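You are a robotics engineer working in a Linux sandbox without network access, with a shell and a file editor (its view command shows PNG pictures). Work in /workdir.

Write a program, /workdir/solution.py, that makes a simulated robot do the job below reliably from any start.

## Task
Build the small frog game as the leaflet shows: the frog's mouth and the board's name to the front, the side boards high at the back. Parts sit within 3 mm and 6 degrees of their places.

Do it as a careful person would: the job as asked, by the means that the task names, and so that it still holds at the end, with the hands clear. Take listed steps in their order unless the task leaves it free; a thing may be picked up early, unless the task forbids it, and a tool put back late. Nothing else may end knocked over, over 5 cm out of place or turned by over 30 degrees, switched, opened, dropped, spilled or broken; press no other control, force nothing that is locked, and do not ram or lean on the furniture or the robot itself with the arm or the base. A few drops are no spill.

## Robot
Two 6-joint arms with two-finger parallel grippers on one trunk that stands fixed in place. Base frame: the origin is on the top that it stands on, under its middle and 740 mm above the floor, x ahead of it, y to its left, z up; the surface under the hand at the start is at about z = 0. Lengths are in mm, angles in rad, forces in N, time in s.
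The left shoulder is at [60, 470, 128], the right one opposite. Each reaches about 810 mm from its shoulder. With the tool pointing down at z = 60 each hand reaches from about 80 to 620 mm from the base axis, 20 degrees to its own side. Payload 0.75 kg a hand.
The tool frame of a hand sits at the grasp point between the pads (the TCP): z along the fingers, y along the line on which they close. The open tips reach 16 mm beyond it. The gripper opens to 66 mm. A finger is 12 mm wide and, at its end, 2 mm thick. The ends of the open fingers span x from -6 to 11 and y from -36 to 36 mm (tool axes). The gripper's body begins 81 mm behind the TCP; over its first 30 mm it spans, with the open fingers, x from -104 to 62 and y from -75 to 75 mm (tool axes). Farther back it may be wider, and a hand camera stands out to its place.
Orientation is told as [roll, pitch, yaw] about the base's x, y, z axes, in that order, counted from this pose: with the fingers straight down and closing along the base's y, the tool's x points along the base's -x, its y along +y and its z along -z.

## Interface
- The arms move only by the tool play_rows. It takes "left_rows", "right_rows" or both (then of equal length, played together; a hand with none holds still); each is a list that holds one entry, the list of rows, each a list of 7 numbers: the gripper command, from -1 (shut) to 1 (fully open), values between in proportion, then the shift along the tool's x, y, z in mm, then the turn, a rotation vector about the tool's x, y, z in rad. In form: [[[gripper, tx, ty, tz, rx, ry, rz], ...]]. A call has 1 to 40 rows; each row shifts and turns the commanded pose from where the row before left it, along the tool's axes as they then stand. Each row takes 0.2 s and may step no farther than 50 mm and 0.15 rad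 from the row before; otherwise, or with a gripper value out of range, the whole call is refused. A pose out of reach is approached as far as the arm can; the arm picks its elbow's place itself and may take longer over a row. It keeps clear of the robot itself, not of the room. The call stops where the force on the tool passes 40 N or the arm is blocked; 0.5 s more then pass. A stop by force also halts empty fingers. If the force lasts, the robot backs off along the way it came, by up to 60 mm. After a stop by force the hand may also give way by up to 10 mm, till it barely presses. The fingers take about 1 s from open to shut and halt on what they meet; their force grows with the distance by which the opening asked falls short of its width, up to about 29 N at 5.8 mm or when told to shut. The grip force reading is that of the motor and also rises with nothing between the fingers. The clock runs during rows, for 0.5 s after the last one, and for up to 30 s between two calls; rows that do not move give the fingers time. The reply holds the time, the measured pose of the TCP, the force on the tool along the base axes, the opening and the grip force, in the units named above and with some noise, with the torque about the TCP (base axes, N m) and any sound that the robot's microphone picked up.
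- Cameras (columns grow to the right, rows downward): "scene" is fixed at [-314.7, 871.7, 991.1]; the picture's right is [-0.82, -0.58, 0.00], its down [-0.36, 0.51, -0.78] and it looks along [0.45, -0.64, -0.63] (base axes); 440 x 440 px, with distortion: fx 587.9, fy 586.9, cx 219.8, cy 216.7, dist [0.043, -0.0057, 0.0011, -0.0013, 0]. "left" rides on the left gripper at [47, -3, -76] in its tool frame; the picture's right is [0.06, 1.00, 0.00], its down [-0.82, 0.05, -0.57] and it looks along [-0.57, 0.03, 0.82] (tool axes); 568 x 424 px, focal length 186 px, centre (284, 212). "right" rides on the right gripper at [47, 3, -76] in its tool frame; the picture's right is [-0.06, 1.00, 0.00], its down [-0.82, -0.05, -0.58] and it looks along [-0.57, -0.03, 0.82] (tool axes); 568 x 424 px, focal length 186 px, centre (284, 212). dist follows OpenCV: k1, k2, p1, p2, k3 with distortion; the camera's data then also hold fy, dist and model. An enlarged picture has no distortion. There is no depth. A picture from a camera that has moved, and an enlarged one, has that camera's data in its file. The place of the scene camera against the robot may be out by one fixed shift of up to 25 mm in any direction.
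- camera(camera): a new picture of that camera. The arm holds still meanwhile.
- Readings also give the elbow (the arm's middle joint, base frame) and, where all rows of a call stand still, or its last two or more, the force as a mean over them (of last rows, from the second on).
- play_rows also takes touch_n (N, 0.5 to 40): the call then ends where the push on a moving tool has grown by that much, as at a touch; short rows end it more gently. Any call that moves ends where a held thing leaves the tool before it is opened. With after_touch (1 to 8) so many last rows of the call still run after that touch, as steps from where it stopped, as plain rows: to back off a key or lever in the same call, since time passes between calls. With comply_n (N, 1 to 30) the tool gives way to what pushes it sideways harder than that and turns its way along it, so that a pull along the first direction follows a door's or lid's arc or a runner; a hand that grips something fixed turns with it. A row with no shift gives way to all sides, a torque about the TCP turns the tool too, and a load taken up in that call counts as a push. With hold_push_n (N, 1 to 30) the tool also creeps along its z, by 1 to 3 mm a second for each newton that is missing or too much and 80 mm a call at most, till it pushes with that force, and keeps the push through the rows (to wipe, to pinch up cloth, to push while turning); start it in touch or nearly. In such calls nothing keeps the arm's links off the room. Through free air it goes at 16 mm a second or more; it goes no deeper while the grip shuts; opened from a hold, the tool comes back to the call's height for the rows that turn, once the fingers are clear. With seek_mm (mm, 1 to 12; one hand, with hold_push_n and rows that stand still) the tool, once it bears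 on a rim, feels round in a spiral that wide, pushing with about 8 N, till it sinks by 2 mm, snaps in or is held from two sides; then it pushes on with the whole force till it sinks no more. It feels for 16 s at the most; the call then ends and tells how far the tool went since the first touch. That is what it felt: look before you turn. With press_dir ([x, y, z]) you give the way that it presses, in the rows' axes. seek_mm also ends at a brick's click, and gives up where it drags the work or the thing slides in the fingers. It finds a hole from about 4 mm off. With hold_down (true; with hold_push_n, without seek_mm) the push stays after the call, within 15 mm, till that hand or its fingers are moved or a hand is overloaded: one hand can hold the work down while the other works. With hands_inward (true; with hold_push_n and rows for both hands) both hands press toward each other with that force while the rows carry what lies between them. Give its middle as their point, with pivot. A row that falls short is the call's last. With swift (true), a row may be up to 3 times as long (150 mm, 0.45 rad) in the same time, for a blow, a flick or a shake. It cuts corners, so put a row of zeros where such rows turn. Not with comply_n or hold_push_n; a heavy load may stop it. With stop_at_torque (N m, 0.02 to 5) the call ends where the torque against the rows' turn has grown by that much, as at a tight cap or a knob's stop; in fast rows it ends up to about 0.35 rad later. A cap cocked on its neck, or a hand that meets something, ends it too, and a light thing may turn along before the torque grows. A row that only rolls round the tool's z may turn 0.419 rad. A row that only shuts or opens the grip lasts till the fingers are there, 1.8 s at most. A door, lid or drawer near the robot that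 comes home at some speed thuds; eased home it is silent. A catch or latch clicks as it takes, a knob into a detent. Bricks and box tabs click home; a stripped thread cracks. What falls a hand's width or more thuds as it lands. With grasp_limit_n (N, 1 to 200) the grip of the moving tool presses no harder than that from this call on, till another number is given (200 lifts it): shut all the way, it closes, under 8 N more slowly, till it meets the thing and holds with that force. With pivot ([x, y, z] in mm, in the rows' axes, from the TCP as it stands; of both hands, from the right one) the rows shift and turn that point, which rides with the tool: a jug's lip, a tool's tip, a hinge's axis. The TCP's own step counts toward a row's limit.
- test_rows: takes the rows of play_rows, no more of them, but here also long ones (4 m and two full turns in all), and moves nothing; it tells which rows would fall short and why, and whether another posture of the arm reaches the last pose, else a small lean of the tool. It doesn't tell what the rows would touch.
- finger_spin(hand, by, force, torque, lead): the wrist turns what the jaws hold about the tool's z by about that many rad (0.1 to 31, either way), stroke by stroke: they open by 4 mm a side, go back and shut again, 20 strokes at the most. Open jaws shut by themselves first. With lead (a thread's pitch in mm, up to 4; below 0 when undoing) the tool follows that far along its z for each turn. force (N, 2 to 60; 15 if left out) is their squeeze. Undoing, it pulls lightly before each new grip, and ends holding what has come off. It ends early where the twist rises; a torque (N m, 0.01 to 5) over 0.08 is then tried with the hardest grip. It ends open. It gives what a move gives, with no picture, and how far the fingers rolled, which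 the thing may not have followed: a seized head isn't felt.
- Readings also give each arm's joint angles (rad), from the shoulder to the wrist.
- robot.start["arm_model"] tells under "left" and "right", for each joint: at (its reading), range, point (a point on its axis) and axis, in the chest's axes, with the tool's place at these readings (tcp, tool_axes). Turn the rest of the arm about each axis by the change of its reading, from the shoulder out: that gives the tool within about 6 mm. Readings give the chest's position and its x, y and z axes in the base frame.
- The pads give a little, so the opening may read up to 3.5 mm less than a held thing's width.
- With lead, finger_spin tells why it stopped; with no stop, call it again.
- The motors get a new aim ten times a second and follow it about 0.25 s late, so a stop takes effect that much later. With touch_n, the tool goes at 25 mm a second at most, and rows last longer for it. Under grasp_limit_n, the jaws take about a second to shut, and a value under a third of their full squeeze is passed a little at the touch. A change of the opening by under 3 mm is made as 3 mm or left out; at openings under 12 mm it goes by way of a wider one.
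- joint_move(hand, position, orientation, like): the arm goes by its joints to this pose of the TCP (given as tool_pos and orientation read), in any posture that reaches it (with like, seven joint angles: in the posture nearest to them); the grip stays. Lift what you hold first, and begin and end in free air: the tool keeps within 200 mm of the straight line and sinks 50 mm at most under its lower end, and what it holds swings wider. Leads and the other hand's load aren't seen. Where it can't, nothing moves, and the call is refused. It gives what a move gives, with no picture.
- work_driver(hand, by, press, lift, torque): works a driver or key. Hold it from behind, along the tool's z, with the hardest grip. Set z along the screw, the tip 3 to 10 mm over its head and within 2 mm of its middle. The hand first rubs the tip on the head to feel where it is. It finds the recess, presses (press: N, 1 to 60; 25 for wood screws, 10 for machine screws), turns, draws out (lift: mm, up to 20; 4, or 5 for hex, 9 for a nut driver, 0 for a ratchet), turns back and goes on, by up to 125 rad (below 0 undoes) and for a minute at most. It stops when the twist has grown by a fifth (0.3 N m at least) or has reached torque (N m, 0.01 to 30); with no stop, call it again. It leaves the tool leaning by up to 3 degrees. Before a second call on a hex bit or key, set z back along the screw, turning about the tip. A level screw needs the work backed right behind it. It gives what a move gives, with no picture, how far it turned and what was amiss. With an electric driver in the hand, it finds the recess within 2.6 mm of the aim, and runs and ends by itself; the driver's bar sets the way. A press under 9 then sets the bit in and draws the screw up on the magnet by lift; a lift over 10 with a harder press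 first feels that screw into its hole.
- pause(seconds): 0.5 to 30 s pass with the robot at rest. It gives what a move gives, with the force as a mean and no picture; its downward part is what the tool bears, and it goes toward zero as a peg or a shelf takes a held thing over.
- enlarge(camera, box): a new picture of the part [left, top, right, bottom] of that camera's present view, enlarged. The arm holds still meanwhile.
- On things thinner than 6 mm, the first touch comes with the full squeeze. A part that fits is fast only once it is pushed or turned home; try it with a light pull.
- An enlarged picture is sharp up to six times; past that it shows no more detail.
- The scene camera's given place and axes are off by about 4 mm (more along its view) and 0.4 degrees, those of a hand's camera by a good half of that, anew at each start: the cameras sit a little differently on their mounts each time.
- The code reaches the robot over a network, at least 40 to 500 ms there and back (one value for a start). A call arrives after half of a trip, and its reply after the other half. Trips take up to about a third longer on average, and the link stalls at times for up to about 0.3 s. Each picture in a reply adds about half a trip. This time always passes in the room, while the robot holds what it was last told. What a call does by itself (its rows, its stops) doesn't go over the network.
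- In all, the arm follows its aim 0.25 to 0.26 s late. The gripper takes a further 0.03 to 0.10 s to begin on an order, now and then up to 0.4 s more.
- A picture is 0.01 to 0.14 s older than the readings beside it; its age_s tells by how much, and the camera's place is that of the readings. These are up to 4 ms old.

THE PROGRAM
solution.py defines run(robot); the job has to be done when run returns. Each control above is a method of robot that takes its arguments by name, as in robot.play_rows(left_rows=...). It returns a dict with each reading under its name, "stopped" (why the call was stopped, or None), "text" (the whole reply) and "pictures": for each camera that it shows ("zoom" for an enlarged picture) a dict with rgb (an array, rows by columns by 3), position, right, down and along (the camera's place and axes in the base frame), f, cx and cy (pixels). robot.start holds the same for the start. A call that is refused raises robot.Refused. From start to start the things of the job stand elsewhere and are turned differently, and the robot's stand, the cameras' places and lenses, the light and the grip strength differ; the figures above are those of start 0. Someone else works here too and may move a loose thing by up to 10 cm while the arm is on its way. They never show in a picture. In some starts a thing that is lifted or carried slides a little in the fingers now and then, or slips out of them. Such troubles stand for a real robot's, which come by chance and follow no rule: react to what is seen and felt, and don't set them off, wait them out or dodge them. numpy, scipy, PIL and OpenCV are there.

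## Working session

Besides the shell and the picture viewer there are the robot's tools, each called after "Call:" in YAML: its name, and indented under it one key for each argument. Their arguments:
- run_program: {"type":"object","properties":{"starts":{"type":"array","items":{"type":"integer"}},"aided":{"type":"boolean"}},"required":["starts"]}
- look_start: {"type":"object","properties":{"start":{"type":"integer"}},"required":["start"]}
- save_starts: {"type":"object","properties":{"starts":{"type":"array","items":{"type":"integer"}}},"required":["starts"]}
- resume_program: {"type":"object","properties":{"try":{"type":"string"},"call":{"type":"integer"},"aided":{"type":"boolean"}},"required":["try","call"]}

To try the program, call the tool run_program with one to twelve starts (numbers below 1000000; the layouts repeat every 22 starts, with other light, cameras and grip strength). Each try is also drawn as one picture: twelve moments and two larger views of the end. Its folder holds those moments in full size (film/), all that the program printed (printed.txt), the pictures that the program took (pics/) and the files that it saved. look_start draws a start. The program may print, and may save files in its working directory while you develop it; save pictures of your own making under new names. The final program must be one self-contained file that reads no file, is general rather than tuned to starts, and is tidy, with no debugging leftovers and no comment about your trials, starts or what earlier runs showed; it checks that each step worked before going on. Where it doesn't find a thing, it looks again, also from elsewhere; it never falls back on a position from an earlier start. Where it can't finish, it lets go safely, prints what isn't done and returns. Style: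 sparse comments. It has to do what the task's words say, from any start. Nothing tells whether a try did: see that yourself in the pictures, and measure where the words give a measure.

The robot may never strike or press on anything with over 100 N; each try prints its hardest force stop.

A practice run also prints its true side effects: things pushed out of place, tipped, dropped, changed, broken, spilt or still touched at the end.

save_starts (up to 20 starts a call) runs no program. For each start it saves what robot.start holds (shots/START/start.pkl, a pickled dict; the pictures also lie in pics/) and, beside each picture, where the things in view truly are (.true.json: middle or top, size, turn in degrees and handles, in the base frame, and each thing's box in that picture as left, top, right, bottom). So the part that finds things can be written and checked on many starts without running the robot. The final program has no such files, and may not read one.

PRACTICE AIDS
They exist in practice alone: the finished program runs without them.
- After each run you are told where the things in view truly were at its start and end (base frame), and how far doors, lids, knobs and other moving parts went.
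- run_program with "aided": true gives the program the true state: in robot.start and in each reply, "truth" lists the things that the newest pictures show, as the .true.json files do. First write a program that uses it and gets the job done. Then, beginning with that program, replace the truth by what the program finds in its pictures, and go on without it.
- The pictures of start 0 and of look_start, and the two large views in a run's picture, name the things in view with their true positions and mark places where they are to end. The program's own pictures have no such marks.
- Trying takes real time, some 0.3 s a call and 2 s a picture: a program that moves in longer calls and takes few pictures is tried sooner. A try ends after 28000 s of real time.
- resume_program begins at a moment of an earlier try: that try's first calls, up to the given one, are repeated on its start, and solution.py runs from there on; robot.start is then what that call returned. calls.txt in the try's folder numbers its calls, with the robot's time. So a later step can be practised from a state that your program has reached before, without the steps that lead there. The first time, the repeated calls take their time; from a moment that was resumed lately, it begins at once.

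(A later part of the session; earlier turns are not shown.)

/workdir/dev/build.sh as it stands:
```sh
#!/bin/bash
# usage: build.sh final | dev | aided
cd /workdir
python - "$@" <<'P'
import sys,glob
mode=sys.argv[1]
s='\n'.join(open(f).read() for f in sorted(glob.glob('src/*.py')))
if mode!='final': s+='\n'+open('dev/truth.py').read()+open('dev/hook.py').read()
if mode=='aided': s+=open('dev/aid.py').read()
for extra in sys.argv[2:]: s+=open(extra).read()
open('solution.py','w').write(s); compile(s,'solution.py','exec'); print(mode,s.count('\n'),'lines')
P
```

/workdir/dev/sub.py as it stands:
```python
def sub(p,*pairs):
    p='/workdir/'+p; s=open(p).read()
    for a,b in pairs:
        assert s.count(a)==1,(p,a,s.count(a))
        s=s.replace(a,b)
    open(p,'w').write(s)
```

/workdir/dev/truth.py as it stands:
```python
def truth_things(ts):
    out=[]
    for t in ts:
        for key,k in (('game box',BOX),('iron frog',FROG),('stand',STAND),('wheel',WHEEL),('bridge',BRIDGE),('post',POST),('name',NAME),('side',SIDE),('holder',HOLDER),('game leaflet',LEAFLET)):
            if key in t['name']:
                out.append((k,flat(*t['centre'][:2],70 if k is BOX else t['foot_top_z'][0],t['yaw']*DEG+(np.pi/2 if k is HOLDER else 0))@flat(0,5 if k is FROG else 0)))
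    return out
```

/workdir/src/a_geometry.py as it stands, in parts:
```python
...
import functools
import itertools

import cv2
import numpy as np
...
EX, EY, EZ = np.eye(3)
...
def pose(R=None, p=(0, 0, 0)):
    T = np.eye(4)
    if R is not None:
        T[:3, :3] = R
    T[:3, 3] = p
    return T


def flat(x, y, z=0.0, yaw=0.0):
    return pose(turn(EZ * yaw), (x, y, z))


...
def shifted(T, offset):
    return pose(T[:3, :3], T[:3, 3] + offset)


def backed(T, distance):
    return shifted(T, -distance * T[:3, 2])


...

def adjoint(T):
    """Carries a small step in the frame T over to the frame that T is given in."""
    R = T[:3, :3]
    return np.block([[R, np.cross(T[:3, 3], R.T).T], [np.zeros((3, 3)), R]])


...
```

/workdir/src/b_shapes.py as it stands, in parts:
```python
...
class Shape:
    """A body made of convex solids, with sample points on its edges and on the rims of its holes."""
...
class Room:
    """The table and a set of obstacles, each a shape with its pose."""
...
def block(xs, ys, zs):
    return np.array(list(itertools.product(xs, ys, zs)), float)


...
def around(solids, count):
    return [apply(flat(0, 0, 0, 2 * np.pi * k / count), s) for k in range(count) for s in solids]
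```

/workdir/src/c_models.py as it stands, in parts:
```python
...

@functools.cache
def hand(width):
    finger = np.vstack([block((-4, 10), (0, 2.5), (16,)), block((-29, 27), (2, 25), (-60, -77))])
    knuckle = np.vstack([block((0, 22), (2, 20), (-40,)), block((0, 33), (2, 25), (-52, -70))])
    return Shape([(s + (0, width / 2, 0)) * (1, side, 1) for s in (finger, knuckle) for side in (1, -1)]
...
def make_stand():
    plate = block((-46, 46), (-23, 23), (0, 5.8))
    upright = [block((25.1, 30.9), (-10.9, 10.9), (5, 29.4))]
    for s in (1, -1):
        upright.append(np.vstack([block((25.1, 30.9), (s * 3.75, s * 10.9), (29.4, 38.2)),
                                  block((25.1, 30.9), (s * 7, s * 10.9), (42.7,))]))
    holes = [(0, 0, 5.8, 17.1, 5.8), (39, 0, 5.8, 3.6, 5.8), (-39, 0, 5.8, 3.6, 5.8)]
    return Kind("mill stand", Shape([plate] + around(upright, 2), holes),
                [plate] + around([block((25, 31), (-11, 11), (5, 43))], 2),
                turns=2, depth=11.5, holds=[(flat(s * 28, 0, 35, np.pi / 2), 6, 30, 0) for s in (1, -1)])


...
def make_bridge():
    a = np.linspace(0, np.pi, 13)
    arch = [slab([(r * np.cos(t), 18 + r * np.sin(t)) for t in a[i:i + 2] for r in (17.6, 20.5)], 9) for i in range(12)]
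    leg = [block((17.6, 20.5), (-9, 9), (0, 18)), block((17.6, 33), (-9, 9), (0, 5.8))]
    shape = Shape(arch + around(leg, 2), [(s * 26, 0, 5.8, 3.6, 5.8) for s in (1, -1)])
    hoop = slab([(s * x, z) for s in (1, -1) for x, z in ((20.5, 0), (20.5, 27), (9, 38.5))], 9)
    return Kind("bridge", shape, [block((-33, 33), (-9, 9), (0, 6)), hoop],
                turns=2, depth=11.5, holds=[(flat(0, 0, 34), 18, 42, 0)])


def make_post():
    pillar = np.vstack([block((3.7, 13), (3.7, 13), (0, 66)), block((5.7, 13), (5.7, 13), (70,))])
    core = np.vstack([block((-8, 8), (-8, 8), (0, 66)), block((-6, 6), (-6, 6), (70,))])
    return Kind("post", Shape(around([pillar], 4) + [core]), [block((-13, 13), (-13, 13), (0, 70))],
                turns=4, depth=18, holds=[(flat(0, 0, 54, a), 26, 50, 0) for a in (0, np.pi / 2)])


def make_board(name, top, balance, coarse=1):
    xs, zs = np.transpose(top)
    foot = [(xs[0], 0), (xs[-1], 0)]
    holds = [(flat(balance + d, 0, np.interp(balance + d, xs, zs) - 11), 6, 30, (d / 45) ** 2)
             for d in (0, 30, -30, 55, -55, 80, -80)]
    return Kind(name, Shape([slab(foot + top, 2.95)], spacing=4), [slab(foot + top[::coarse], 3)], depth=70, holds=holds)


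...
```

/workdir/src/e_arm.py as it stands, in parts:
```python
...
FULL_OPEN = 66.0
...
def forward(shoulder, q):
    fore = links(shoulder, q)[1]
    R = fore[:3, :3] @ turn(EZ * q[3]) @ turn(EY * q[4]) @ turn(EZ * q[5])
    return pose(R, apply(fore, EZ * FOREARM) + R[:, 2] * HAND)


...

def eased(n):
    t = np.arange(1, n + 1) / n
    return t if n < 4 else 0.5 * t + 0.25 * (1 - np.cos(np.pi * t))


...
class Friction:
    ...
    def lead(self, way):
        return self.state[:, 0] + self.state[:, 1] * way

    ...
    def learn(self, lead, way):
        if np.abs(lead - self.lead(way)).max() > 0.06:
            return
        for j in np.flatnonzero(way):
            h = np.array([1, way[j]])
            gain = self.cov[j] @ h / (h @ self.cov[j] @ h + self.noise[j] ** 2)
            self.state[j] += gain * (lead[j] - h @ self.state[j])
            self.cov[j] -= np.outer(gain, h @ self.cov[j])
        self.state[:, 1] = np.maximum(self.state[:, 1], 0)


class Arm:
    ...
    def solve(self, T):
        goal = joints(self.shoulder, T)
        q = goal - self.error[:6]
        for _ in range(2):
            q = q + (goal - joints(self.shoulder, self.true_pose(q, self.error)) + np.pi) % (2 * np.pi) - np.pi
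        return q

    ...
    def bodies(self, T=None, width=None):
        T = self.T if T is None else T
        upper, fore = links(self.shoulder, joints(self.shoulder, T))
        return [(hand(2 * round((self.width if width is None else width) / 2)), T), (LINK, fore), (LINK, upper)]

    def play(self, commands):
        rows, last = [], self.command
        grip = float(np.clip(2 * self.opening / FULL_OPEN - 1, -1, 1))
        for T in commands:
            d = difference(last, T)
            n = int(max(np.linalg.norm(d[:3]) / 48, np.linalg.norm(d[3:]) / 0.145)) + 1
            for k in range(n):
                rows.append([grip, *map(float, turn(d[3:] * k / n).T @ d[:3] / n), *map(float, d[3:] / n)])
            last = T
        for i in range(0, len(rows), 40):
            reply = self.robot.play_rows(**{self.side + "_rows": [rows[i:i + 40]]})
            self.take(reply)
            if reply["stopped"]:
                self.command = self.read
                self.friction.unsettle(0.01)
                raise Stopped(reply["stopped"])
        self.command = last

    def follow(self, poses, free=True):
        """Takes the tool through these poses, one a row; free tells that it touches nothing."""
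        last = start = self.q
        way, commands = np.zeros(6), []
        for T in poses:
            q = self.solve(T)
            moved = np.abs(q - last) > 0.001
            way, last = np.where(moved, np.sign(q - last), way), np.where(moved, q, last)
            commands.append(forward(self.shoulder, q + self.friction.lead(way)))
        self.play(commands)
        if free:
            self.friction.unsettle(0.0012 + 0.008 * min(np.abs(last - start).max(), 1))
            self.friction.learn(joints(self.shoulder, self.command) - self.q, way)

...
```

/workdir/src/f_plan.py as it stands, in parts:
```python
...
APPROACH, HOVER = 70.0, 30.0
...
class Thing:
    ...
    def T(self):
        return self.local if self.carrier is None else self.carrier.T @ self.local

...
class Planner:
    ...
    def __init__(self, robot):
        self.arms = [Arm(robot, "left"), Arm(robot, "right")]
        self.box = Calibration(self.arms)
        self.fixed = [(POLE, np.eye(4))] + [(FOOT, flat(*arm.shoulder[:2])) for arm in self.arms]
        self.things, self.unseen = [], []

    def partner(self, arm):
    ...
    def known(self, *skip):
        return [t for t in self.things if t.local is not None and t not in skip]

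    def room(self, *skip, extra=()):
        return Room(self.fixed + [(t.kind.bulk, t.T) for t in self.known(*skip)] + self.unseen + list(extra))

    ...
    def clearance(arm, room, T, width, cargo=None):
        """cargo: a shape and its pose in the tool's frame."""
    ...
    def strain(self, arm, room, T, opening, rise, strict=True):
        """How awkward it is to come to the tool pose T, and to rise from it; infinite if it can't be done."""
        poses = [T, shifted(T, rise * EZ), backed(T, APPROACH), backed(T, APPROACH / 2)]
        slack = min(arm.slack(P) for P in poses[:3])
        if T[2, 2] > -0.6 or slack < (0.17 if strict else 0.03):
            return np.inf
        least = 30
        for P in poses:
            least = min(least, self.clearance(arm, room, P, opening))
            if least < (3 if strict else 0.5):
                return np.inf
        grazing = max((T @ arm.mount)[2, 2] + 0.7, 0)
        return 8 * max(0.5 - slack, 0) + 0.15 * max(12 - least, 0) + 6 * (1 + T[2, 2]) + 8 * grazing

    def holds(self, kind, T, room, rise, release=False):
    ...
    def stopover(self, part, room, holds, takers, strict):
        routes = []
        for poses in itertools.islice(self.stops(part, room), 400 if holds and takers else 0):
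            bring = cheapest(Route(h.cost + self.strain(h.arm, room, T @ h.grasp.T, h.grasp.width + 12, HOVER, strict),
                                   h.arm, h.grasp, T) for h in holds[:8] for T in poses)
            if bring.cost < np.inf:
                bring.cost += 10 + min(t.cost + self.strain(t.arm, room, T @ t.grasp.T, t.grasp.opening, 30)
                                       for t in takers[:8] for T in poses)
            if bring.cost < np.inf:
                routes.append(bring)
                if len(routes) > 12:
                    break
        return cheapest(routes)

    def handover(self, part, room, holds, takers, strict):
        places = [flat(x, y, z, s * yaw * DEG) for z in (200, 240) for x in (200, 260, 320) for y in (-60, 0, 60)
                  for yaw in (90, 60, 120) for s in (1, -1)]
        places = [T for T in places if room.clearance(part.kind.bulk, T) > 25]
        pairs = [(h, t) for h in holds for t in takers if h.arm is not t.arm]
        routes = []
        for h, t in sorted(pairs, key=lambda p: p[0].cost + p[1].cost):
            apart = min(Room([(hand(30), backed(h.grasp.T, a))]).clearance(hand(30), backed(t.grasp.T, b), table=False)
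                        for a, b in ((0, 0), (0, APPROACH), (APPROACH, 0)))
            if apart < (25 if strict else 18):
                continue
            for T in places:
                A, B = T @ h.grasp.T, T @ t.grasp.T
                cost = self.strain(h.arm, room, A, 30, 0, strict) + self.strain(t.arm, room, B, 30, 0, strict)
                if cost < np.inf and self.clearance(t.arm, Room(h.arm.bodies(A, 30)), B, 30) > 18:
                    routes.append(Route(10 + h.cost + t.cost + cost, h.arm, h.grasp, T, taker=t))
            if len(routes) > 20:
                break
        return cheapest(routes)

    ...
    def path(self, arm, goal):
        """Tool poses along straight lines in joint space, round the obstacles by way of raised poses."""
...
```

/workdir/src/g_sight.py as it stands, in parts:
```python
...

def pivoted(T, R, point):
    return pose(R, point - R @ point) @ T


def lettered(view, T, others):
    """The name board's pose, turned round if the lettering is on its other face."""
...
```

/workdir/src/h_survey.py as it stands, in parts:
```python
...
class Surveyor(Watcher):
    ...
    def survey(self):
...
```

```bash
cd /workdir && python - <<'P'
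import sys; sys.path.insert(0,'dev')
from sub import sub
sub('src/a_geometry.py',("import itertools\n","import itertools\nimport re\n"),
("def adjoint(T):","""def near(A, B, distance, angle):
    return np.linalg.norm(A[:3, 3] - B[:3, 3]) < distance and np.sum(A[:3, :3] * B[:3, :3]) > 1 + 2 * np.cos(angle)


def pivoted(T, R, point):
    return pose(R, point - R @ point) @ T


def adjoint(T):"""))
sub('src/g_sight.py',("""def pivoted(T, R, point):
    return pose(R, point - R @ point) @ T


""",""))
sub('src/e_arm.py',
("""        if np.abs(lead - self.lead(way)).max() > 0.06:
            return
""","""        if np.abs(lead).max() > 0.12:
            return
"""),
("        self.state[:, 1] = np.maximum(self.state[:, 1], 0)\n","        self.state = np.clip(self.state, (-0.08, 0), (0.08, 0.025))\n"),
("def eased(n):",'''def shortfall(reply):
    return max(map(float, re.findall(r"short by (\\d+)", reply["text"])), default=0)


def eased(n):'''),
("""    def play(self, commands):
        rows, last = [], self.command
        grip = float(np.clip(2 * self.opening / FULL_OPEN - 1, -1, 1))
""","""    def rows(self, commands):
        rows, last = [], self.command
        grip = float(np.clip(2 * self.opening / FULL_OPEN - 1, -1, 1))
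"""),
("""            last = T
        for i in range(0, len(rows), 40):""","""            last = T
        return rows

    def reaches(self, T):
        \"\"\"Tells whether the robot's own rule for keeping clear of itself lets the tool go straight to T.\"\"\"
        rows = self.rows([forward(self.shoulder, self.solve(T))])
        return shortfall(self.robot.test_rows(**{self.side + "_rows": [rows[:40]]})) < 3

    def play(self, commands):
        \"\"\"Tells whether the last command was in reach.\"\"\"
        rows = self.rows(commands)
        for i in range(0, len(rows), 40):"""),
("        self.command = last\n","        self.command = commands[-1]\n        return shortfall(reply) < 1\n"),
("""        self.play(commands)
        if free:""","""        if self.play(commands) and free:"""))
sub('src/c_models.py',
("holds=[(flat(s * 28, 0, 35, np.pi / 2), 6, 30, 0) for s in (1, -1)])","holds=[(flat(s * 28, 0, z, np.pi / 2), 6, 30, cost) for s in (1, -1) for z, cost in ((28, 0), (36, 2))])"),
("holds=[(flat(0, 0, 34), 18, 42, 0)])","holds=[(flat(0, 0, z), 18, 42, cost) for z, cost in ((28, 0), (36, 2))])"),
("holds=[(flat(0, 0, 54, a), 26, 50, 0) for a in (0, np.pi / 2)])","holds=[(flat(0, 0, z, a), 26, 50, cost) for a in (0, np.pi / 2) for z, cost in ((44, 0), (56, 1.5))])"),
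("""np.interp(balance + d, xs, zs) - 11), 6, 30, (d / 45) ** 2)
             for d in (0, 30, -30, 55, -55, 80, -80)]""","""np.interp(balance + d, xs, zs) - deep), 6, 30, (d / 45) ** 2 + cost)
             for d in (0, 30, -30, 55, -55, 80, -80) for deep, cost in ((23, 0), (12, 2))]"""),
("""

@functools.cache
def hand""","""EDGES = Shape(around([block((150, 1200), (580, 1200), (0, 900))], 1)
              + [block((150, 1200), (-580, -1200), (0, 900))], spacing=2000)


@functools.cache
def hand"""))
sub('src/c_models.py',("""EDGES = Shape(around([block((150, 1200), (580, 1200), (0, 900))], 1)
              + [block((150, 1200), (-580, -1200), (0, 900))], spacing=2000)""","""BEYOND = Shape([block((150, 1200), (580, 1200), (0, 900))], spacing=2000)"""))
sub('src/f_plan.py',
("""        self.things, self.unseen = [], []
""","""        self.body = Room(self.fixed)
        self.things, self.unseen, self.failures = [], [], []
"""),
("""        return Room(self.fixed + [(t.kind.bulk, t.T) for t in self.known(*skip)] + self.unseen + list(extra))""",
"""        sides = [(BEYOND, flat(0, y)) for y in (0, -1780)]
        return Room([*self.fixed, *sides, *((t.kind.bulk, t.T) for t in self.known(*skip)), *self.unseen, *extra])"""),
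("""        poses = [T, shifted(T, rise * EZ), backed(T, APPROACH), backed(T, APPROACH / 2)]
        slack = min(arm.slack(P) for P in poses[:3])
        if T[2, 2] > -0.6 or slack < (0.17 if strict else 0.03):
            return np.inf
""","""        if T[2, 2] > -0.6:
            return np.inf
        poses = [T, shifted(T, rise * EZ), backed(T, APPROACH), backed(T, APPROACH / 2)]
        slack = min(arm.slack(P) for P in poses[:3])
        if slack < (0.17 if strict else 0.03):
            return np.inf
"""),
("""        return 8 * max(0.5 - slack, 0) + 0.15 * max(12 - least, 0) + 6 * (1 + T[2, 2]) + 8 * grazing
""","""        cramped = 50 - self.body.clearance(hand(FULL_OPEN), T, 50, table=False)
        failed = sum(each is arm and near(T, F, 20, 0.2) for each, F in self.failures)
        return (8 * max(0.5 - slack, 0) + 0.15 * max(12 - least, 0) + 6 * (1 + T[2, 2]) + 8 * grazing
                + 0.1 * cramped + 6 * failed)
"""),
("""        routes = []
        for h, t in sorted(pairs, key=lambda p: p[0].cost + p[1].cost):
""","""        routes = []

        @functools.cache
        def strains(route):
            return np.array([self.strain(route.arm, room, T @ route.grasp.T, 30, 0, strict) for T in places])

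        for h, t in sorted(pairs, key=lambda p: p[0].cost + p[1].cost):
"""),
("""            for T in places:
                A, B = T @ h.grasp.T, T @ t.grasp.T
                cost = self.strain(h.arm, room, A, 30, 0, strict) + self.strain(t.arm, room, B, 30, 0, strict)
                if cost < np.inf and self.clearance(t.arm, Room(h.arm.bodies(A, 30)), B, 30) > 18:
""","""            for T, cost in zip(places, strains(h) + strains(t)):
                if cost < np.inf and self.clearance(t.arm, Room(h.arm.bodies(T @ h.grasp.T, 30)), T @ t.grasp.T, 30) > 18:
"""))
P
(python dev/dry.py 0 1 2 3 4 5 6 7 8 9 > /tmp/d1.txt 2>&1 & python dev/dry.py 10 11 12 13 14 15 16 17 18 19 > /tmp/d2.txt 2>&1; wait); cat /tmp/d1.txt /tmp/d2.txt
```

```text
0 frR15(6) miR0(2) paR15(3) brR28(5) brR0(4) poR0~(10) poL0(0) poR40(13) poR15(1) poR15(1) naL15 w37/21(1) siL15[69]>H28[-20](17) w37/21(2) siL0 w37/21(1) 31s
1 frR15(3) miR0(1) paR0(2) brL15(3) brR15(8) poR0~(10) poL0(0) poR40(7) poR15(1) poR0(0) naL28 w37/25(8) siL28[69]>H15[-20](17) w37/25(0) siL0 w41/2(1) 29s
2 frR28(6) miR15(3) paR15(8) brL0(1) brR0(0) poR0~(10) poL0(0) poR0~(10) poL0(0) poR15(1) poR15(1) naL28 w34/17(11) siL15[69]>H28[-20](17) w41/1(2) siL0 w37/27(1) 40s
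3 frR15(4) miR0(1) paR0(4) brR28(6) brR0(6) poR0~(10) poL0(0) poR40(7) poR0(0) poR0(0) naL15 w36/22(4) siL28[69]>H15[-20](16) w36/20(0) siL0 w41/5(1) 36s
4 frR15(3) miR15(5) paR40(17) brR0~(11) brL0(0) brR28(8) poR0~(10) poL0(0) poR28(6) poR15(1) poR0(0) naL28[-57]>H28[32](18) w36/23(1) siL15 w36/23(4) siL0 w36/32(1) 58s
5 frR0(1) miR0(2) paR0(6) brR15(2) brR0(1) poL15(6) poR28(6) poR0(0) poR15(1) naL28 w34/17(6) siL28[69]>H15[-20](16) w41/1(0) siL0 w41/1(1) 21s
6 frR0(1) miR0(1) paR0(2) brR15(1) brR0(0) poR0~(10) poL0(0) poR15(1) poR15(3) poR0(0) naL0 w41/7(1) siL0 w36/24(3) siL0 w36/24(3) 30s
7 frR0~(12) frL15(2) miR0(1) paR15(3) brR28(5) brR0(0) poR0~(11) poL0(1) poR40(6) poR15(1) poR0(0) naL28 w37/24(7) siL28[69]>H15[-20](16) w37/24(0) siL0 w41/3(1) 31s
8 frR28(4) miR0(2) paR15(4) brR28(5) brR0(4) poL28(8) poR40(7) poR15(1) poR0(0) naL28 w34/18(15) siL15[69]>H28[-20](17) w41/2(2) siL0 w37/25(2) 15s
9 frR15(2) miR0(1) paR0(1) brR15(3) brR0(0) poR0~(11) poL15(1) poR40(7) poR0(0) poR15(1) naL15[-53]>H40[57](20) w37/25(1) siL15[69]>H28[-20](17) w41/2(2) siL0 w37/25(1) 24s
10 frR15(4) miR0(1) paR15(4) brR28(5) brR0(2) poR0~(10) poL0(0) poR40(12) poR15(1) poR0(0) naL15 w34/18(7) siL15[69]>H28[-20](17) w41/2(2) siL0 w37/25(1) 35s
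11 frR0~(13) frL15(2) miR0(2) paR15(4) brR28(4) brR0(0) poR0~(11) poL0(0) poR40(7) poR15(1) poR15(2) naL28 w37/27(9) siL15[69]>H28[-20](17) w37/27(2) siL0 w41/1(1) 29s
12 frR15(2) miR0(1) paR15(3) brR28(4) brR0(1) poR0~(10) poL0(0) poR40(7) poR15(1) poR15(4) naL28 w37/24(6) siL28[69]>H15[-20](16) w37/24(0) siL0 w41/3(1) 32s
13 frR15(3) miR0(1) paR15(3) brL0(4) brR0(3) poR0~(11) poL15(1) poR40(8) poR15(1) poR15(2) naL40 w34/18(9) siL15[69]>H28[-20](17) w41/2(2) siL0 w37/25(1) 26s
14 frR28(6) miR28(7) paR0~(14) paL15(2) brR0~(10) brL0(0) brR15(1) poL28(5) poR0~(10) poL0(0) poR15(1) poR0(0) naL0 w42/39(2) siL15[94]>H15[-20](19) w41/3(2) siL0 w37/24(1) 32s
15 frR0(2) miR0(1) paR0(1) brR15(5) brR15(4) poR0~(11) poL15(1) poR28(6) poR0(0) poR15(5) naL40 w35/18(10) siL15[69]>H28[-20](17) w41/3(2) siL0 w37/24(2) 24s
16 frR15(4) miR0(3) paR15(3) brR28(4) brR0(2) poL15(3) poL40(10) poR15(1) poR28(5) naL0 w36/22(0) siL15 w36/20(2) siL0 w40/37(3) 15s
17 frR15(5) miR28(5) paR0~(13) paL0(1) brR0~(10) brL0(0) brR15(3) poR15~(11) poL0(0) poR28(4) poR28(2) poR0(1) naL15[-57]>H15[57](19) w37/22(0) siL28 w36/20(6) siL0 w34/19(2) 33s
18 frR15(2) miR0(3) paR0(2) brR15(3) brR0(1) poR0~(11) poL0(0) poR28(5) poR15(1) poR15(2) naL28 w36/23(5) siL15[69]>H28[-20](17) w36/23(2) siL0 w41/4(1) 36s
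19 frR15(2) miR0(1) paR0(1) brR15(1) brR0(3) poL28(10) poR28(8) poR15(1) poR0(1) naL0 w41/3(0) siL0 w37/24(1) siL15[94]>H28[-41](30) w37/24(7) 13s
```

```bash
cd /workdir && cat > dev/x_survey.py <<'P'

def main(W):
    W.survey()
P
dev/build.sh aided dev/x_survey.py
```

```text
aided 1536 lines
```

Call:
run_program:
  starts: [0,3,5,7,8,9,10,11,14,16,17,19]
  aided: true

```text
start 0: the program ran to its end; ended at 158 s after 77 calls; force stops 0; side effects: none; picture: runs/021_start0/film.png
truly, at the start (base frame, mm): frog game box middle [247.0, 73.0, 44.0], turned -83.0 degrees; grooved corner post middle [391.0, -274.0, 35.0], turned 93.0 degrees; grooved corner post middle [294.0, -349.0, 35.0], turned -101.0 degrees; grooved corner post middle [347.0, -326.0, 35.0], turned 46.0 degrees; grooved corner post middle [49.0, -306.0, 35.0], turned -89.0 degrees; green name board middle [311.0, 398.0, 60.0], turned 20.0 degrees; red side board middle [328.0, 353.0, 40.0], turned 20.0 degrees; red side board middle [344.0, 308.0, 40.0], turned 20.0 degrees; green iron frog middle [303.0, -185.0, 30.0], turned -58.0 degrees; black mill stand middle [467.0, -374.0, 22.0], turned 150.0 degrees; brass paddle wheel middle [477.0, -235.0, 15.0], turned -145.0 degrees; black iron bridge middle [170.0, -218.0, 19.0], turned 119.0 degrees; black iron bridge middle [165.0, -360.0, 19.0], turned 20.0 degrees; frog game leaflet middle [591.0, 104.0, 133.0], turned -85.0 degrees; wooden board holder middle [328.0, 353.0, 10.0], turned -70.0 degrees
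truly, at the end (base frame, mm): frog game box middle [247.0, 73.0, 44.0], turned -83.0 degrees; grooved corner post middle [391.0, -274.0, 35.0], turned 93.0 degrees; grooved corner post middle [294.0, -349.0, 35.0], turned -101.0 degrees; grooved corner post middle [347.0, -326.0, 35.0], turned 46.0 degrees; grooved corner post middle [49.0, -306.0, 35.0], turned -89.0 degrees; green name board middle [311.0, 398.0, 60.0], turned 20.0 degrees; red side board middle [328.0, 353.0, 40.0], turned 20.0 degrees; red side board middle [344.0, 308.0, 40.0], turned 20.0 degrees; green iron frog middle [303.0, -185.0, 30.0], turned -58.0 degrees; black mill stand middle [467.0, -374.0, 22.0], turned 150.0 degrees; brass paddle wheel middle [477.0, -235.0, 15.0], turned -145.0 degrees; black iron bridge middle [170.0, -218.0, 19.0], turned 119.0 degrees; black iron bridge middle [165.0, -360.0, 19.0], turned 20.0 degrees; wooden board holder middle [328.0, 353.0, 10.0], turned -70.0 degrees; frog game leaflet middle [591.0, 104.0, 133.0], turned -85.0 degrees
calls 77 pics 35 real 195 cpu 14

start 3: the program ran to its end; ended at 142 s after 67 calls; force stops 0; side effects: none; picture: runs/021_start3/film.png
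truly, at the start (base frame, mm): frog game box middle [273.0, 43.0, 44.0], turned -85.0 degrees; grooved corner post middle [197.0, -290.0, 35.0], turned -144.0 degrees; grooved corner post middle [263.0, -316.0, 35.0], turned -144.0 degrees; grooved corner post middle [320.0, -393.0, 35.0], turned 98.0 degrees; grooved corner post middle [374.0, -258.0, 35.0], turned -175.0 degrees; green name board middle [235.0, 356.0, 60.0], turned 0.0 degrees; red side board middle [234.0, 308.0, 40.0], turned 0.0 degrees; red side board middle [234.0, 260.0, 40.0], turned 0.0 degrees; green iron frog middle [59.0, -122.0, 30.0], turned -65.0 degrees; black mill stand middle [1.0, -284.0, 22.0], turned -51.0 degrees; brass paddle wheel middle [248.0, -453.0, 15.0], turned -160.0 degrees; black iron bridge middle [174.0, -384.0, 19.0], turned -12.0 degrees; black iron bridge middle [212.0, -225.0, 19.0], turned 178.0 degrees; frog game leaflet middle [556.0, 7.0, 133.0], turned -92.0 degrees; wooden board holder middle [234.0, 308.0, 10.0], turned -90.0 degrees
truly, at the end (base frame, mm): frog game box middle [273.0, 43.0, 44.0], turned -85.0 degrees; grooved corner post middle [197.0, -290.0, 35.0], turned -144.0 degrees; grooved corner post middle [263.0, -316.0, 35.0], turned -144.0 degrees; grooved corner post middle [320.0, -393.0, 35.0], turned 98.0 degrees; grooved corner post middle [374.0, -258.0, 35.0], turned -175.0 degrees; green name board middle [235.0, 356.0, 60.0], turned 0.0 degrees; red side board middle [234.0, 308.0, 40.0], turned 0.0 degrees; red side board middle [234.0, 260.0, 40.0], turned 0.0 degrees; green iron frog middle [59.0, -122.0, 30.0], turned -65.0 degrees; black mill stand middle [1.0, -284.0, 22.0], turned -51.0 degrees; brass paddle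 wheel middle [248.0, -453.0, 15.0], turned -160.0 degrees; black iron bridge middle [174.0, -384.0, 19.0], turned -12.0 degrees; black iron bridge middle [212.0, -225.0, 19.0], turned 178.0 degrees
calls 67 pics 31 real 184 cpu 13

start 5: the program ran to its end; ended at 156 s after 70 calls; force stops 0; side effects: none; picture: runs/021_start5/film.png
truly, at the start (base frame, mm): frog game box middle [301.0, -15.0, 44.0], turned -91.0 degrees; grooved corner post middle [315.0, -252.0, 35.0], turned -70.0 degrees; grooved corner post middle [32.0, -98.0, 35.0], turned -166.0 degrees; grooved corner post middle [414.0, -242.0, 35.0], turned -93.0 degrees; grooved corner post middle [486.0, -233.0, 35.0], turned 150.0 degrees; green name board middle [182.0, 316.0, 60.0], turned 10.0 degrees; red side board middle [191.0, 269.0, 40.0], turned 10.0 degrees; red side board middle [200.0, 222.0, 40.0], turned 10.0 degrees; green iron frog middle [228.0, -246.0, 30.0], turned -109.0 degrees; black mill stand middle [266.0, -455.0, 22.0], turned -83.0 degrees; brass paddle wheel middle [162.0, -347.0, 15.0], turned -66.0 degrees; black iron bridge middle [100.0, -95.0, 19.0], turned -15.0 degrees; black iron bridge middle [349.0, -378.0, 19.0], turned -114.0 degrees; wooden board holder middle [191.0, 269.0, 10.0], turned -80.0 degrees
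truly, at the end (base frame, mm): frog game box middle [301.0, -15.0, 44.0], turned -91.0 degrees; grooved corner post middle [315.0, -252.0, 35.0], turned -70.0 degrees; grooved corner post middle [32.0, -98.0, 35.0], turned -166.0 degrees; grooved corner post middle [414.0, -242.0, 35.0], turned -93.0 degrees; grooved corner post middle [486.0, -233.0, 35.0], turned 150.0 degrees; green name board middle [182.0, 316.0, 60.0], turned 10.0 degrees; red side board middle [191.0, 269.0, 40.0], turned 10.0 degrees; red side board middle [200.0, 222.0, 40.0], turned 10.0 degrees; green iron frog middle [228.0, -246.0, 30.0], turned -109.0 degrees; black mill stand middle [266.0, -455.0, 22.0], turned -83.0 degrees; brass paddle wheel middle [162.0, -347.0, 15.0], turned -66.0 degrees; black iron bridge middle [100.0, -95.0, 19.0], turned -15.0 degrees; black iron bridge middle [349.0, -378.0, 19.0], turned -114.0 degrees
calls 70 pics 33 real 189 cpu 13

start 7: the program ran to its end; ended at 191 s after 76 calls; force stops 0; side effects: none; picture: runs/021_start7/film.png
truly, at the start (base frame, mm): frog game box middle [353.0, 24.0, 44.0], turned -87.0 degrees; grooved corner post middle [451.0, -320.0, 35.0], turned 170.0 degrees; grooved corner post middle [345.0, -472.0, 35.0], turned -29.0 degrees; grooved corner post middle [381.0, -360.0, 35.0], turned -52.0 degrees; grooved corner post middle [363.0, -237.0, 35.0], turned 117.0 degrees; green name board middle [277.0, 363.0, 60.0], turned 7.0 degrees; red side board middle [283.0, 315.0, 40.0], turned 7.0 degrees; red side board middle [289.0, 268.0, 40.0], turned 7.0 degrees; green iron frog middle [238.0, -202.0, 30.0], turned 147.0 degrees; black mill stand middle [269.0, -336.0, 22.0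], turned -31.0 degrees; brass paddle wheel middle [597.0, -335.0, 15.0], turned 2.0 degrees; black iron bridge middle [437.0, -230.0, 19.0], turned 155.0 degrees; black iron bridge middle [67.0, -239.0, 19.0], turned 115.0 degrees; wooden board holder middle [283.0, 315.0, 10.0], turned -83.0 degrees; frog game leaflet middle [645.0, 102.0, 133.0], turned -91.0 degrees
truly, at the end (base frame, mm): frog game box middle [353.0, 24.0, 44.0], turned -87.0 degrees; grooved corner post middle [451.0, -320.0, 35.0], turned 170.0 degrees; grooved corner post middle [345.0, -472.0, 35.0], turned -29.0 degrees; grooved corner post middle [381.0, -360.0, 35.0], turned -52.0 degrees; grooved corner post middle [363.0, -237.0, 35.0], turned 117.0 degrees; green name board middle [277.0, 363.0, 60.0], turned 7.0 degrees; red side board middle [283.0, 315.0, 40.0], turned 7.0 degrees; red side board middle [289.0, 268.0, 40.0], turned 7.0 degrees; green iron frog middle [238.0, -202.0, 30.0], turned 147.0 degrees; black mill stand middle [269.0, -336.0, 22.0], turned -31.0 degrees; brass paddle wheel middle [597.0, -335.0, 15.0], turned 2.0 degrees; black iron bridge middle [437.0, -230.0, 19.0], turned 155.0 degrees; black iron bridge middle [67.0, -239.0, 19.0], turned 115.0 degrees; wooden board holder middle [283.0, 315.0, 10.0], turned -83.0 degrees; frog game leaflet middle [645.0, 102.0, 133.0], turned -91.0 degrees
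calls 76 pics 35 real 207 cpu 14

start 8: the program ran to its end; ended at 145 s after 66 calls; force stops 0; side effects: none; picture: runs/021_start8/film.png
truly, at the start (base frame, mm): frog game box middle [357.0, 25.0, 44.0], turned -92.0 degrees; grooved corner post middle [283.0, -358.0, 35.0], turned -77.0 degrees; grooved corner post middle [122.0, -166.0, 35.0], turned -45.0 degrees; grooved corner post middle [541.0, -459.0, 35.0], turned -52.0 degrees; grooved corner post middle [464.0, -480.0, 35.0], turned 136.0 degrees; green name board middle [300.0, 350.0, 60.0], turned -20.0 degrees; red side board middle [284.0, 305.0, 40.0], turned -20.0 degrees; red side board middle [267.0, 260.0, 40.0], turned -20.0 degrees; green iron frog middle [323.0, -262.0, 30.0], turned -105.0 degrees; black mill stand middle [409.0, -292.0, 22.0], turned 93.0 degrees; brass paddle wheel middle [175.0, -308.0, 15.0], turned 13.0 degrees; black iron bridge middle [221.0, -412.0, 19.0], turned -54.0 degrees; black iron bridge middle [493.0, -265.0, 19.0], turned -2.0 degrees; wooden board holder middle [284.0, 305.0, 10.0], turned -110.0 degrees; frog game leaflet middle [645.0, 108.0, 133.0], turned -89.0 degrees
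truly, at the end (base frame, mm): frog game box middle [357.0, 25.0, 44.0], turned -92.0 degrees; grooved corner post middle [283.0, -358.0, 35.0], turned -77.0 degrees; grooved corner post middle [122.0, -166.0, 35.0], turned -45.0 degrees; grooved corner post middle [541.0, -459.0, 35.0], turned -52.0 degrees; grooved corner post middle [464.0, -480.0, 35.0], turned 136.0 degrees; green name board middle [300.0, 350.0, 60.0], turned -20.0 degrees; red side board middle [284.0, 305.0, 40.0], turned -20.0 degrees; red side board middle [267.0, 260.0, 40.0], turned -20.0 degrees; green iron frog middle [323.0, -262.0, 30.0], turned -105.0 degrees; black mill stand middle [409.0, -292.0, 22.0], turned 93.0 degrees; black iron bridge middle [221.0, -412.0, 19.0], turned -54.0 degrees; black iron bridge middle [493.0, -265.0, 19.0], turned -2.0 degrees; wooden board holder middle [284.0, 305.0, 10.0], turned -110.0 degrees; frog game leaflet middle [645.0, 108.0, 133.0], turned -89.0 degrees
calls 66 pics 31 real 178 cpu 14

start 9: the program ran to its end; ended at 177 s after 71 calls; force stops 0; side effects: none; picture: runs/021_start9/film.png
truly, at the start (base frame, mm): frog game box middle [358.0, -19.0, 44.0], turned -92.0 degrees; grooved corner post middle [506.0, -255.0, 35.0], turned 160.0 degrees; grooved corner post middle [220.0, -390.0, 35.0], turned 109.0 degrees; grooved corner post middle [473.0, -461.0, 35.0], turned -27.0 degrees; grooved corner post middle [363.0, -224.0, 35.0], turned 123.0 degrees; green name board middle [373.0, 344.0, 60.0], turned -27.0 degrees; red side board middle [351.0, 301.0, 40.0], turned -27.0 degrees; red side board middle [329.0, 259.0, 40.0], turned -27.0 degrees; green iron frog middle [276.0, -283.0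, 30.0], turned 101.0 degrees; black mill stand middle [123.0, -103.0, 22.0], turned 60.0 degrees; brass paddle wheel middle [427.0, -283.0, 15.0], turned 84.0 degrees; black iron bridge middle [530.0, -347.0, 19.0], turned 175.0 degrees; black iron bridge middle [388.0, -367.0, 19.0], turned -35.0 degrees; wooden board holder middle [351.0, 301.0, 10.0], turned -117.0 degrees; frog game leaflet middle [636.0, 15.0, 133.0], turned -83.0 degrees
truly, at the end (base frame, mm): frog game box middle [358.0, -19.0, 44.0], turned -92.0 degrees; grooved corner post middle [506.0, -255.0, 35.0], turned 160.0 degrees; grooved corner post middle [220.0, -390.0, 35.0], turned 109.0 degrees; grooved corner post middle [473.0, -461.0, 35.0], turned -27.0 degrees; grooved corner post middle [363.0, -224.0, 35.0], turned 123.0 degrees; green name board middle [373.0, 344.0, 60.0], turned -27.0 degrees; red side board middle [351.0, 301.0, 40.0], turned -27.0 degrees; red side board middle [329.0, 259.0, 40.0], turned -27.0 degrees; green iron frog middle [276.0, -283.0, 30.0], turned 101.0 degrees; black mill stand middle [123.0, -103.0, 22.0], turned 60.0 degrees; brass paddle wheel middle [427.0, -283.0, 15.0], turned 84.0 degrees; black iron bridge middle [530.0, -347.0, 19.0], turned 175.0 degrees; black iron bridge middle [388.0, -367.0, 19.0], turned -35.0 degrees; wooden board holder middle [351.0, 301.0, 10.0], turned -117.0 degrees
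calls 71 pics 32 real 216 cpu 14

start 10: the program ran to its end; ended at 196 s after 76 calls; force stops 0; side effects: none; picture: runs/021_start10/film.png
truly, at the start (base frame, mm): frog game box middle [333.0, 31.0, 44.0], turned -92.0 degrees; grooved corner post middle [547.0, -371.0, 35.0], turned 42.0 degrees; grooved corner post middle [488.0, -446.0, 35.0], turned -14.0 degrees; grooved corner post middle [519.0, -140.0, 35.0], turned 173.0 degrees; grooved corner post middle [222.0, -228.0, 35.0], turned -43.0 degrees; green name board middle [337.0, 341.0, 60.0], turned -19.0 degrees; red side board middle [321.0, 296.0, 40.0], turned -19.0 degrees; red side board middle [306.0, 251.0, 40.0], turned -19.0 degrees; green iron frog middle [367.0, -219.0, 30.0], turned 119.0 degrees; black mill stand middle [462.0, -321.0, 22.0], turned -5.0 degrees; brass paddle wheel middle [225.0, -328.0, 15.0], turned 77.0 degrees; black iron bridge middle [239.0, -486.0, 19.0], turned 163.0 degrees; black iron bridge middle [131.0, -228.0, 19.0], turned 89.0 degrees; wooden board holder middle [321.0, 296.0, 10.0], turned -109.0 degrees; frog game leaflet middle [651.0, 45.0, 133.0], turned -91.0 degrees
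truly, at the end (base frame, mm): frog game box middle [333.0, 31.0, 44.0], turned -92.0 degrees; grooved corner post middle [547.0, -371.0, 35.0], turned 42.0 degrees; grooved corner post middle [488.0, -446.0, 35.0], turned -14.0 degrees; grooved corner post middle [519.0, -140.0, 35.0], turned 173.0 degrees; grooved corner post middle [222.0, -228.0, 35.0], turned -43.0 degrees; green name board middle [337.0, 341.0, 60.0], turned -19.0 degrees; red side board middle [321.0, 296.0, 40.0], turned -19.0 degrees; red side board middle [306.0, 251.0, 40.0], turned -19.0 degrees; green iron frog middle [367.0, -219.0, 30.0], turned 119.0 degrees; black mill stand middle [462.0, -321.0, 22.0], turned -5.0 degrees; brass paddle wheel middle [225.0, -328.0, 15.0], turned 77.0 degrees; black iron bridge middle [239.0, -486.0, 19.0], turned 163.0 degrees; black iron bridge middle [131.0, -228.0, 19.0], turned 89.0 degrees; wooden board holder middle [321.0, 296.0, 10.0], turned -109.0 degrees
calls 76 pics 35 real 234 cpu 14

start 11: the program ran to its end; ended at 141 s after 67 calls; force stops 0; side effects: none; picture: runs/021_start11/film.png
truly, at the start (base frame, mm): frog game box middle [350.0, 27.0, 44.0], turned -89.0 degrees; grooved corner post middle [383.0, -247.0, 35.0], turned -81.0 degrees; grooved corner post middle [448.0, -182.0, 35.0], turned -114.0 degrees; grooved corner post middle [472.0, -317.0, 35.0], turned 30.0 degrees; grooved corner post middle [118.0, -315.0, 35.0], turned -145.0 degrees; green name board middle [296.0, 353.0, 60.0], turned -3.0 degrees; red side board middle [294.0, 305.0, 40.0], turned -3.0 degrees; red side board middle [292.0, 257.0, 40.0], turned -3.0 degrees; green iron frog middle [238.0, -201.0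, 30.0], turned -112.0 degrees; black mill stand middle [590.0, -359.0, 22.0], turned 60.0 degrees; brass paddle wheel middle [88.0, -252.0, 15.0], turned -167.0 degrees; black iron bridge middle [312.0, -420.0, 19.0], turned 25.0 degrees; black iron bridge middle [255.0, -336.0, 19.0], turned -158.0 degrees; frog game leaflet middle [619.0, 65.0, 133.0], turned -94.0 degrees; wooden board holder middle [294.0, 305.0, 10.0], turned -93.0 degrees
truly, at the end (base frame, mm): frog game box middle [350.0, 27.0, 44.0], turned -89.0 degrees; grooved corner post middle [383.0, -247.0, 35.0], turned -81.0 degrees; grooved corner post middle [448.0, -182.0, 35.0], turned -114.0 degrees; grooved corner post middle [472.0, -317.0, 35.0], turned 30.0 degrees; grooved corner post middle [118.0, -315.0, 35.0], turned -145.0 degrees; green name board middle [296.0, 353.0, 60.0], turned -3.0 degrees; red side board middle [294.0, 305.0, 40.0], turned -3.0 degrees; red side board middle [292.0, 257.0, 40.0], turned -3.0 degrees; green iron frog middle [238.0, -201.0, 30.0], turned -112.0 degrees; black mill stand middle [590.0, -359.0, 22.0], turned 60.0 degrees; brass paddle wheel middle [88.0, -252.0, 15.0], turned -167.0 degrees; black iron bridge middle [312.0, -420.0, 19.0], turned 25.0 degrees; black iron bridge middle [255.0, -336.0, 19.0], turned -158.0 degrees; wooden board holder middle [294.0, 305.0, 10.0], turned -93.0 degrees
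calls 67 pics 31 real 181 cpu 12

start 14: the program ran to its end; ended at 172 s after 72 calls; force stops 0; side effects: none; picture: runs/021_start14/film.png
truly, at the start (base frame, mm): frog game box middle [318.0, 60.0, 44.0], turned 87.0 degrees; grooved corner post middle [93.0, -250.0, 35.0], turned 23.0 degrees; grooved corner post middle [356.0, -257.0, 35.0], turned 144.0 degrees; grooved corner post middle [356.0, -422.0, 35.0], turned 117.0 degrees; grooved corner post middle [101.0, -167.0, 35.0], turned 63.0 degrees; green name board middle [361.0, 398.0, 60.0], turned 2.0 degrees; red side board middle [362.0, 350.0, 40.0], turned 2.0 degrees; red side board middle [364.0, 302.0, 40.0], turned 2.0 degrees; green iron frog middle [231.0, -196.0, 30.0], turned -92.0 degrees; black mill stand middle [256.0, -410.0, 22.0], turned 78.0 degrees; brass paddle wheel middle [335.0, -349.0, 15.0], turned -62.0 degrees; black iron bridge middle [255.0, -300.0, 19.0], turned -118.0 degrees; black iron bridge middle [449.0, -233.0, 19.0], turned 79.0 degrees; frog game leaflet middle [637.0, 156.0, 133.0], turned -97.0 degrees; wooden board holder middle [362.0, 350.0, 10.0], turned -88.0 degrees
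truly, at the end (base frame, mm): frog game box middle [318.0, 60.0, 44.0], turned 87.0 degrees; grooved corner post middle [93.0, -250.0, 35.0], turned 23.0 degrees; grooved corner post middle [356.0, -257.0, 35.0], turned 144.0 degrees; grooved corner post middle [356.0, -422.0, 35.0], turned 117.0 degrees; grooved corner post middle [101.0, -167.0, 35.0], turned 63.0 degrees; green name board middle [361.0, 398.0, 60.0], turned 2.0 degrees; red side board middle [362.0, 350.0, 40.0], turned 2.0 degrees; red side board middle [364.0, 302.0, 40.0], turned 2.0 degrees; green iron frog middle [231.0, -196.0, 30.0], turned -92.0 degrees; black mill stand middle [256.0, -410.0, 22.0], turned 78.0 degrees; brass paddle wheel middle [335.0, -349.0, 15.0], turned -62.0 degrees; black iron bridge middle [255.0, -300.0, 19.0], turned -118.0 degrees; black iron bridge middle [449.0, -233.0, 19.0], turned 79.0 degrees; frog game leaflet middle [637.0, 156.0, 133.0], turned -97.0 degrees; wooden board holder middle [362.0, 350.0, 10.0], turned -88.0 degrees
calls 72 pics 33 real 208 cpu 13

start 16: the program ran to its end; ended at 152 s after 74 calls; force stops 0; side effects: none; picture: runs/021_start16/film.png
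truly, at the start (base frame, mm): frog game box middle [306.0, 82.0, 44.0], turned -5.0 degrees; grooved corner post middle [123.0, -127.0, 35.0], turned 104.0 degrees; grooved corner post middle [95.0, -205.0, 35.0], turned 171.0 degrees; grooved corner post middle [547.0, -264.0, 35.0], turned -164.0 degrees; grooved corner post middle [559.0, -203.0, 35.0], turned 133.0 degrees; green name board middle [350.0, 393.0, 60.0], turned -19.0 degrees; red side board middle [334.0, 347.0, 40.0], turned -19.0 degrees; red side board middle [319.0, 302.0, 40.0], turned -19.0 degrees; green iron frog middle [257.0, -134.0, 30.0], turned -171.0 degrees; black mill stand middle [395.0, -171.0, 22.0], turned -156.0 degrees; brass paddle wheel middle [389.0, -263.0, 15.0], turned 38.0 degrees; black iron bridge middle [115.0, -267.0, 19.0], turned -154.0 degrees; black iron bridge middle [320.0, -347.0, 19.0], turned 83.0 degrees; frog game leaflet middle [605.0, 65.0, 133.0], turned -90.0 degrees; wooden board holder middle [334.0, 347.0, 10.0], turned -109.0 degrees
truly, at the end (base frame, mm): frog game box middle [306.0, 82.0, 44.0], turned -5.0 degrees; grooved corner post middle [123.0, -127.0, 35.0], turned 104.0 degrees; grooved corner post middle [95.0, -205.0, 35.0], turned 171.0 degrees; grooved corner post middle [547.0, -264.0, 35.0], turned -164.0 degrees; grooved corner post middle [559.0, -203.0, 35.0], turned 133.0 degrees; green name board middle [350.0, 393.0, 60.0], turned -19.0 degrees; red side board middle [334.0, 347.0, 40.0], turned -19.0 degrees; red side board middle [319.0, 302.0, 40.0], turned -19.0 degrees; green iron frog middle [257.0, -134.0, 30.0], turned -171.0 degrees; black mill stand middle [395.0, -171.0, 22.0], turned -156.0 degrees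; brass paddle wheel middle [389.0, -263.0, 15.0], turned 38.0 degrees; black iron bridge middle [115.0, -267.0, 19.0], turned -154.0 degrees; black iron bridge middle [320.0, -347.0, 19.0], turned 83.0 degrees; frog game leaflet middle [605.0, 65.0, 133.0], turned -90.0 degrees
calls 74 pics 34 real 195 cpu 13

start 17: the program ran to its end; ended at 133 s after 67 calls; force stops 0; side effects: none; picture: runs/021_start17/film.png
truly, at the start (base frame, mm): frog game box middle [327.0, 29.0, 44.0], turned -172.0 degrees; grooved corner post middle [293.0, -449.0, 35.0], turned -138.0 degrees; grooved corner post middle [365.0, -211.0, 35.0], turned 17.0 degrees; grooved corner post middle [247.0, -163.0, 35.0], turned 159.0 degrees; grooved corner post middle [226.0, -309.0, 35.0], turned 135.0 degrees; green name board middle [345.0, 360.0, 60.0], turned -1.0 degrees; red side board middle [345.0, 312.0, 40.0], turned -1.0 degrees; red side board middle [344.0, 264.0, 40.0], turned -1.0 degrees; green iron frog middle [220.0, -239.0, 30.0], turned -1.0 degrees; black mill stand middle [349.0, -365.0, 22.0], turned 171.0 degrees; brass paddle wheel middle [369.0, -460.0, 15.0], turned -53.0 degrees; black iron bridge middle [502.0, -415.0, 19.0], turned -13.0 degrees; black iron bridge middle [114.0, -207.0, 19.0], turned -60.0 degrees; wooden board holder middle [345.0, 312.0, 10.0], turned -91.0 degrees; frog game leaflet middle [639.0, 51.0, 133.0], turned -89.0 degrees
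truly, at the end (base frame, mm): frog game box middle [327.0, 29.0, 44.0], turned -172.0 degrees; grooved corner post middle [293.0, -449.0, 35.0], turned -138.0 degrees; grooved corner post middle [365.0, -211.0, 35.0], turned 17.0 degrees; grooved corner post middle [247.0, -163.0, 35.0], turned 159.0 degrees; grooved corner post middle [226.0, -309.0, 35.0], turned 135.0 degrees; red side board middle [344.0, 264.0, 40.0], turned -1.0 degrees; green iron frog middle [220.0, -239.0, 30.0], turned -1.0 degrees; black mill stand middle [349.0, -365.0, 22.0], turned 171.0 degrees; brass paddle wheel middle [369.0, -460.0, 15.0], turned -53.0 degrees; black iron bridge middle [502.0, -415.0, 19.0], turned -13.0 degrees; black iron bridge middle [114.0, -207.0, 19.0], turned -60.0 degrees
calls 67 pics 31 real 162 cpu 13

start 19: the program ran to its end; ended at 139 s after 69 calls; force stops 0; side effects: none; picture: runs/021_start19/film.png
truly, at the start (base frame, mm): frog game box middle [226.0, 53.0, 44.0], turned 3.0 degrees; grooved corner post middle [3.0, -168.0, 35.0], turned 172.0 degrees; grooved corner post middle [190.0, -196.0, 35.0], turned 112.0 degrees; grooved corner post middle [284.0, -354.0, 35.0], turned 40.0 degrees; grooved corner post middle [381.0, -215.0, 35.0], turned -111.0 degrees; green name board middle [387.0, 370.0, 60.0], turned -27.0 degrees; red side board middle [365.0, 328.0, 40.0], turned -27.0 degrees; red side board middle [343.0, 285.0, 40.0], turned -27.0 degrees; green iron frog middle [109.0, -153.0, 30.0], turned -61.0 degrees; black mill stand middle [261.0, -251.0, 22.0], turned 71.0 degrees; brass paddle wheel middle [485.0, -231.0, 15.0], turned -84.0 degrees; black iron bridge middle [407.0, -280.0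, 19.0], turned -5.0 degrees; black iron bridge middle [166.0, -252.0, 19.0], turned 165.0 degrees; frog game leaflet middle [595.0, 49.0, 133.0], turned -94.0 degrees; wooden board holder middle [365.0, 328.0, 10.0], turned -117.0 degrees
truly, at the end (base frame, mm): frog game box middle [226.0, 53.0, 44.0], turned 3.0 degrees; grooved corner post middle [3.0, -168.0, 35.0], turned 172.0 degrees; grooved corner post middle [190.0, -196.0, 35.0], turned 112.0 degrees; grooved corner post middle [284.0, -354.0, 35.0], turned 40.0 degrees; grooved corner post middle [381.0, -215.0, 35.0], turned -111.0 degrees; green name board middle [387.0, 370.0, 60.0], turned -27.0 degrees; red side board middle [365.0, 328.0, 40.0], turned -27.0 degrees; red side board middle [343.0, 285.0, 40.0], turned -27.0 degrees; green iron frog middle [109.0, -153.0, 30.0], turned -61.0 degrees; black mill stand middle [261.0, -251.0, 22.0], turned 71.0 degrees; brass paddle wheel middle [485.0, -231.0, 15.0], turned -84.0 degrees; black iron bridge middle [407.0, -280.0, 19.0], turned -5.0 degrees; black iron bridge middle [166.0, -252.0, 19.0], turned 165.0 degrees; wooden board holder middle [365.0, 328.0, 10.0], turned -117.0 degrees; frog game leaflet middle [595.0, 49.0, 133.0], turned -94.0 degrees
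calls 69 pics 32 real 178 cpu 13
```

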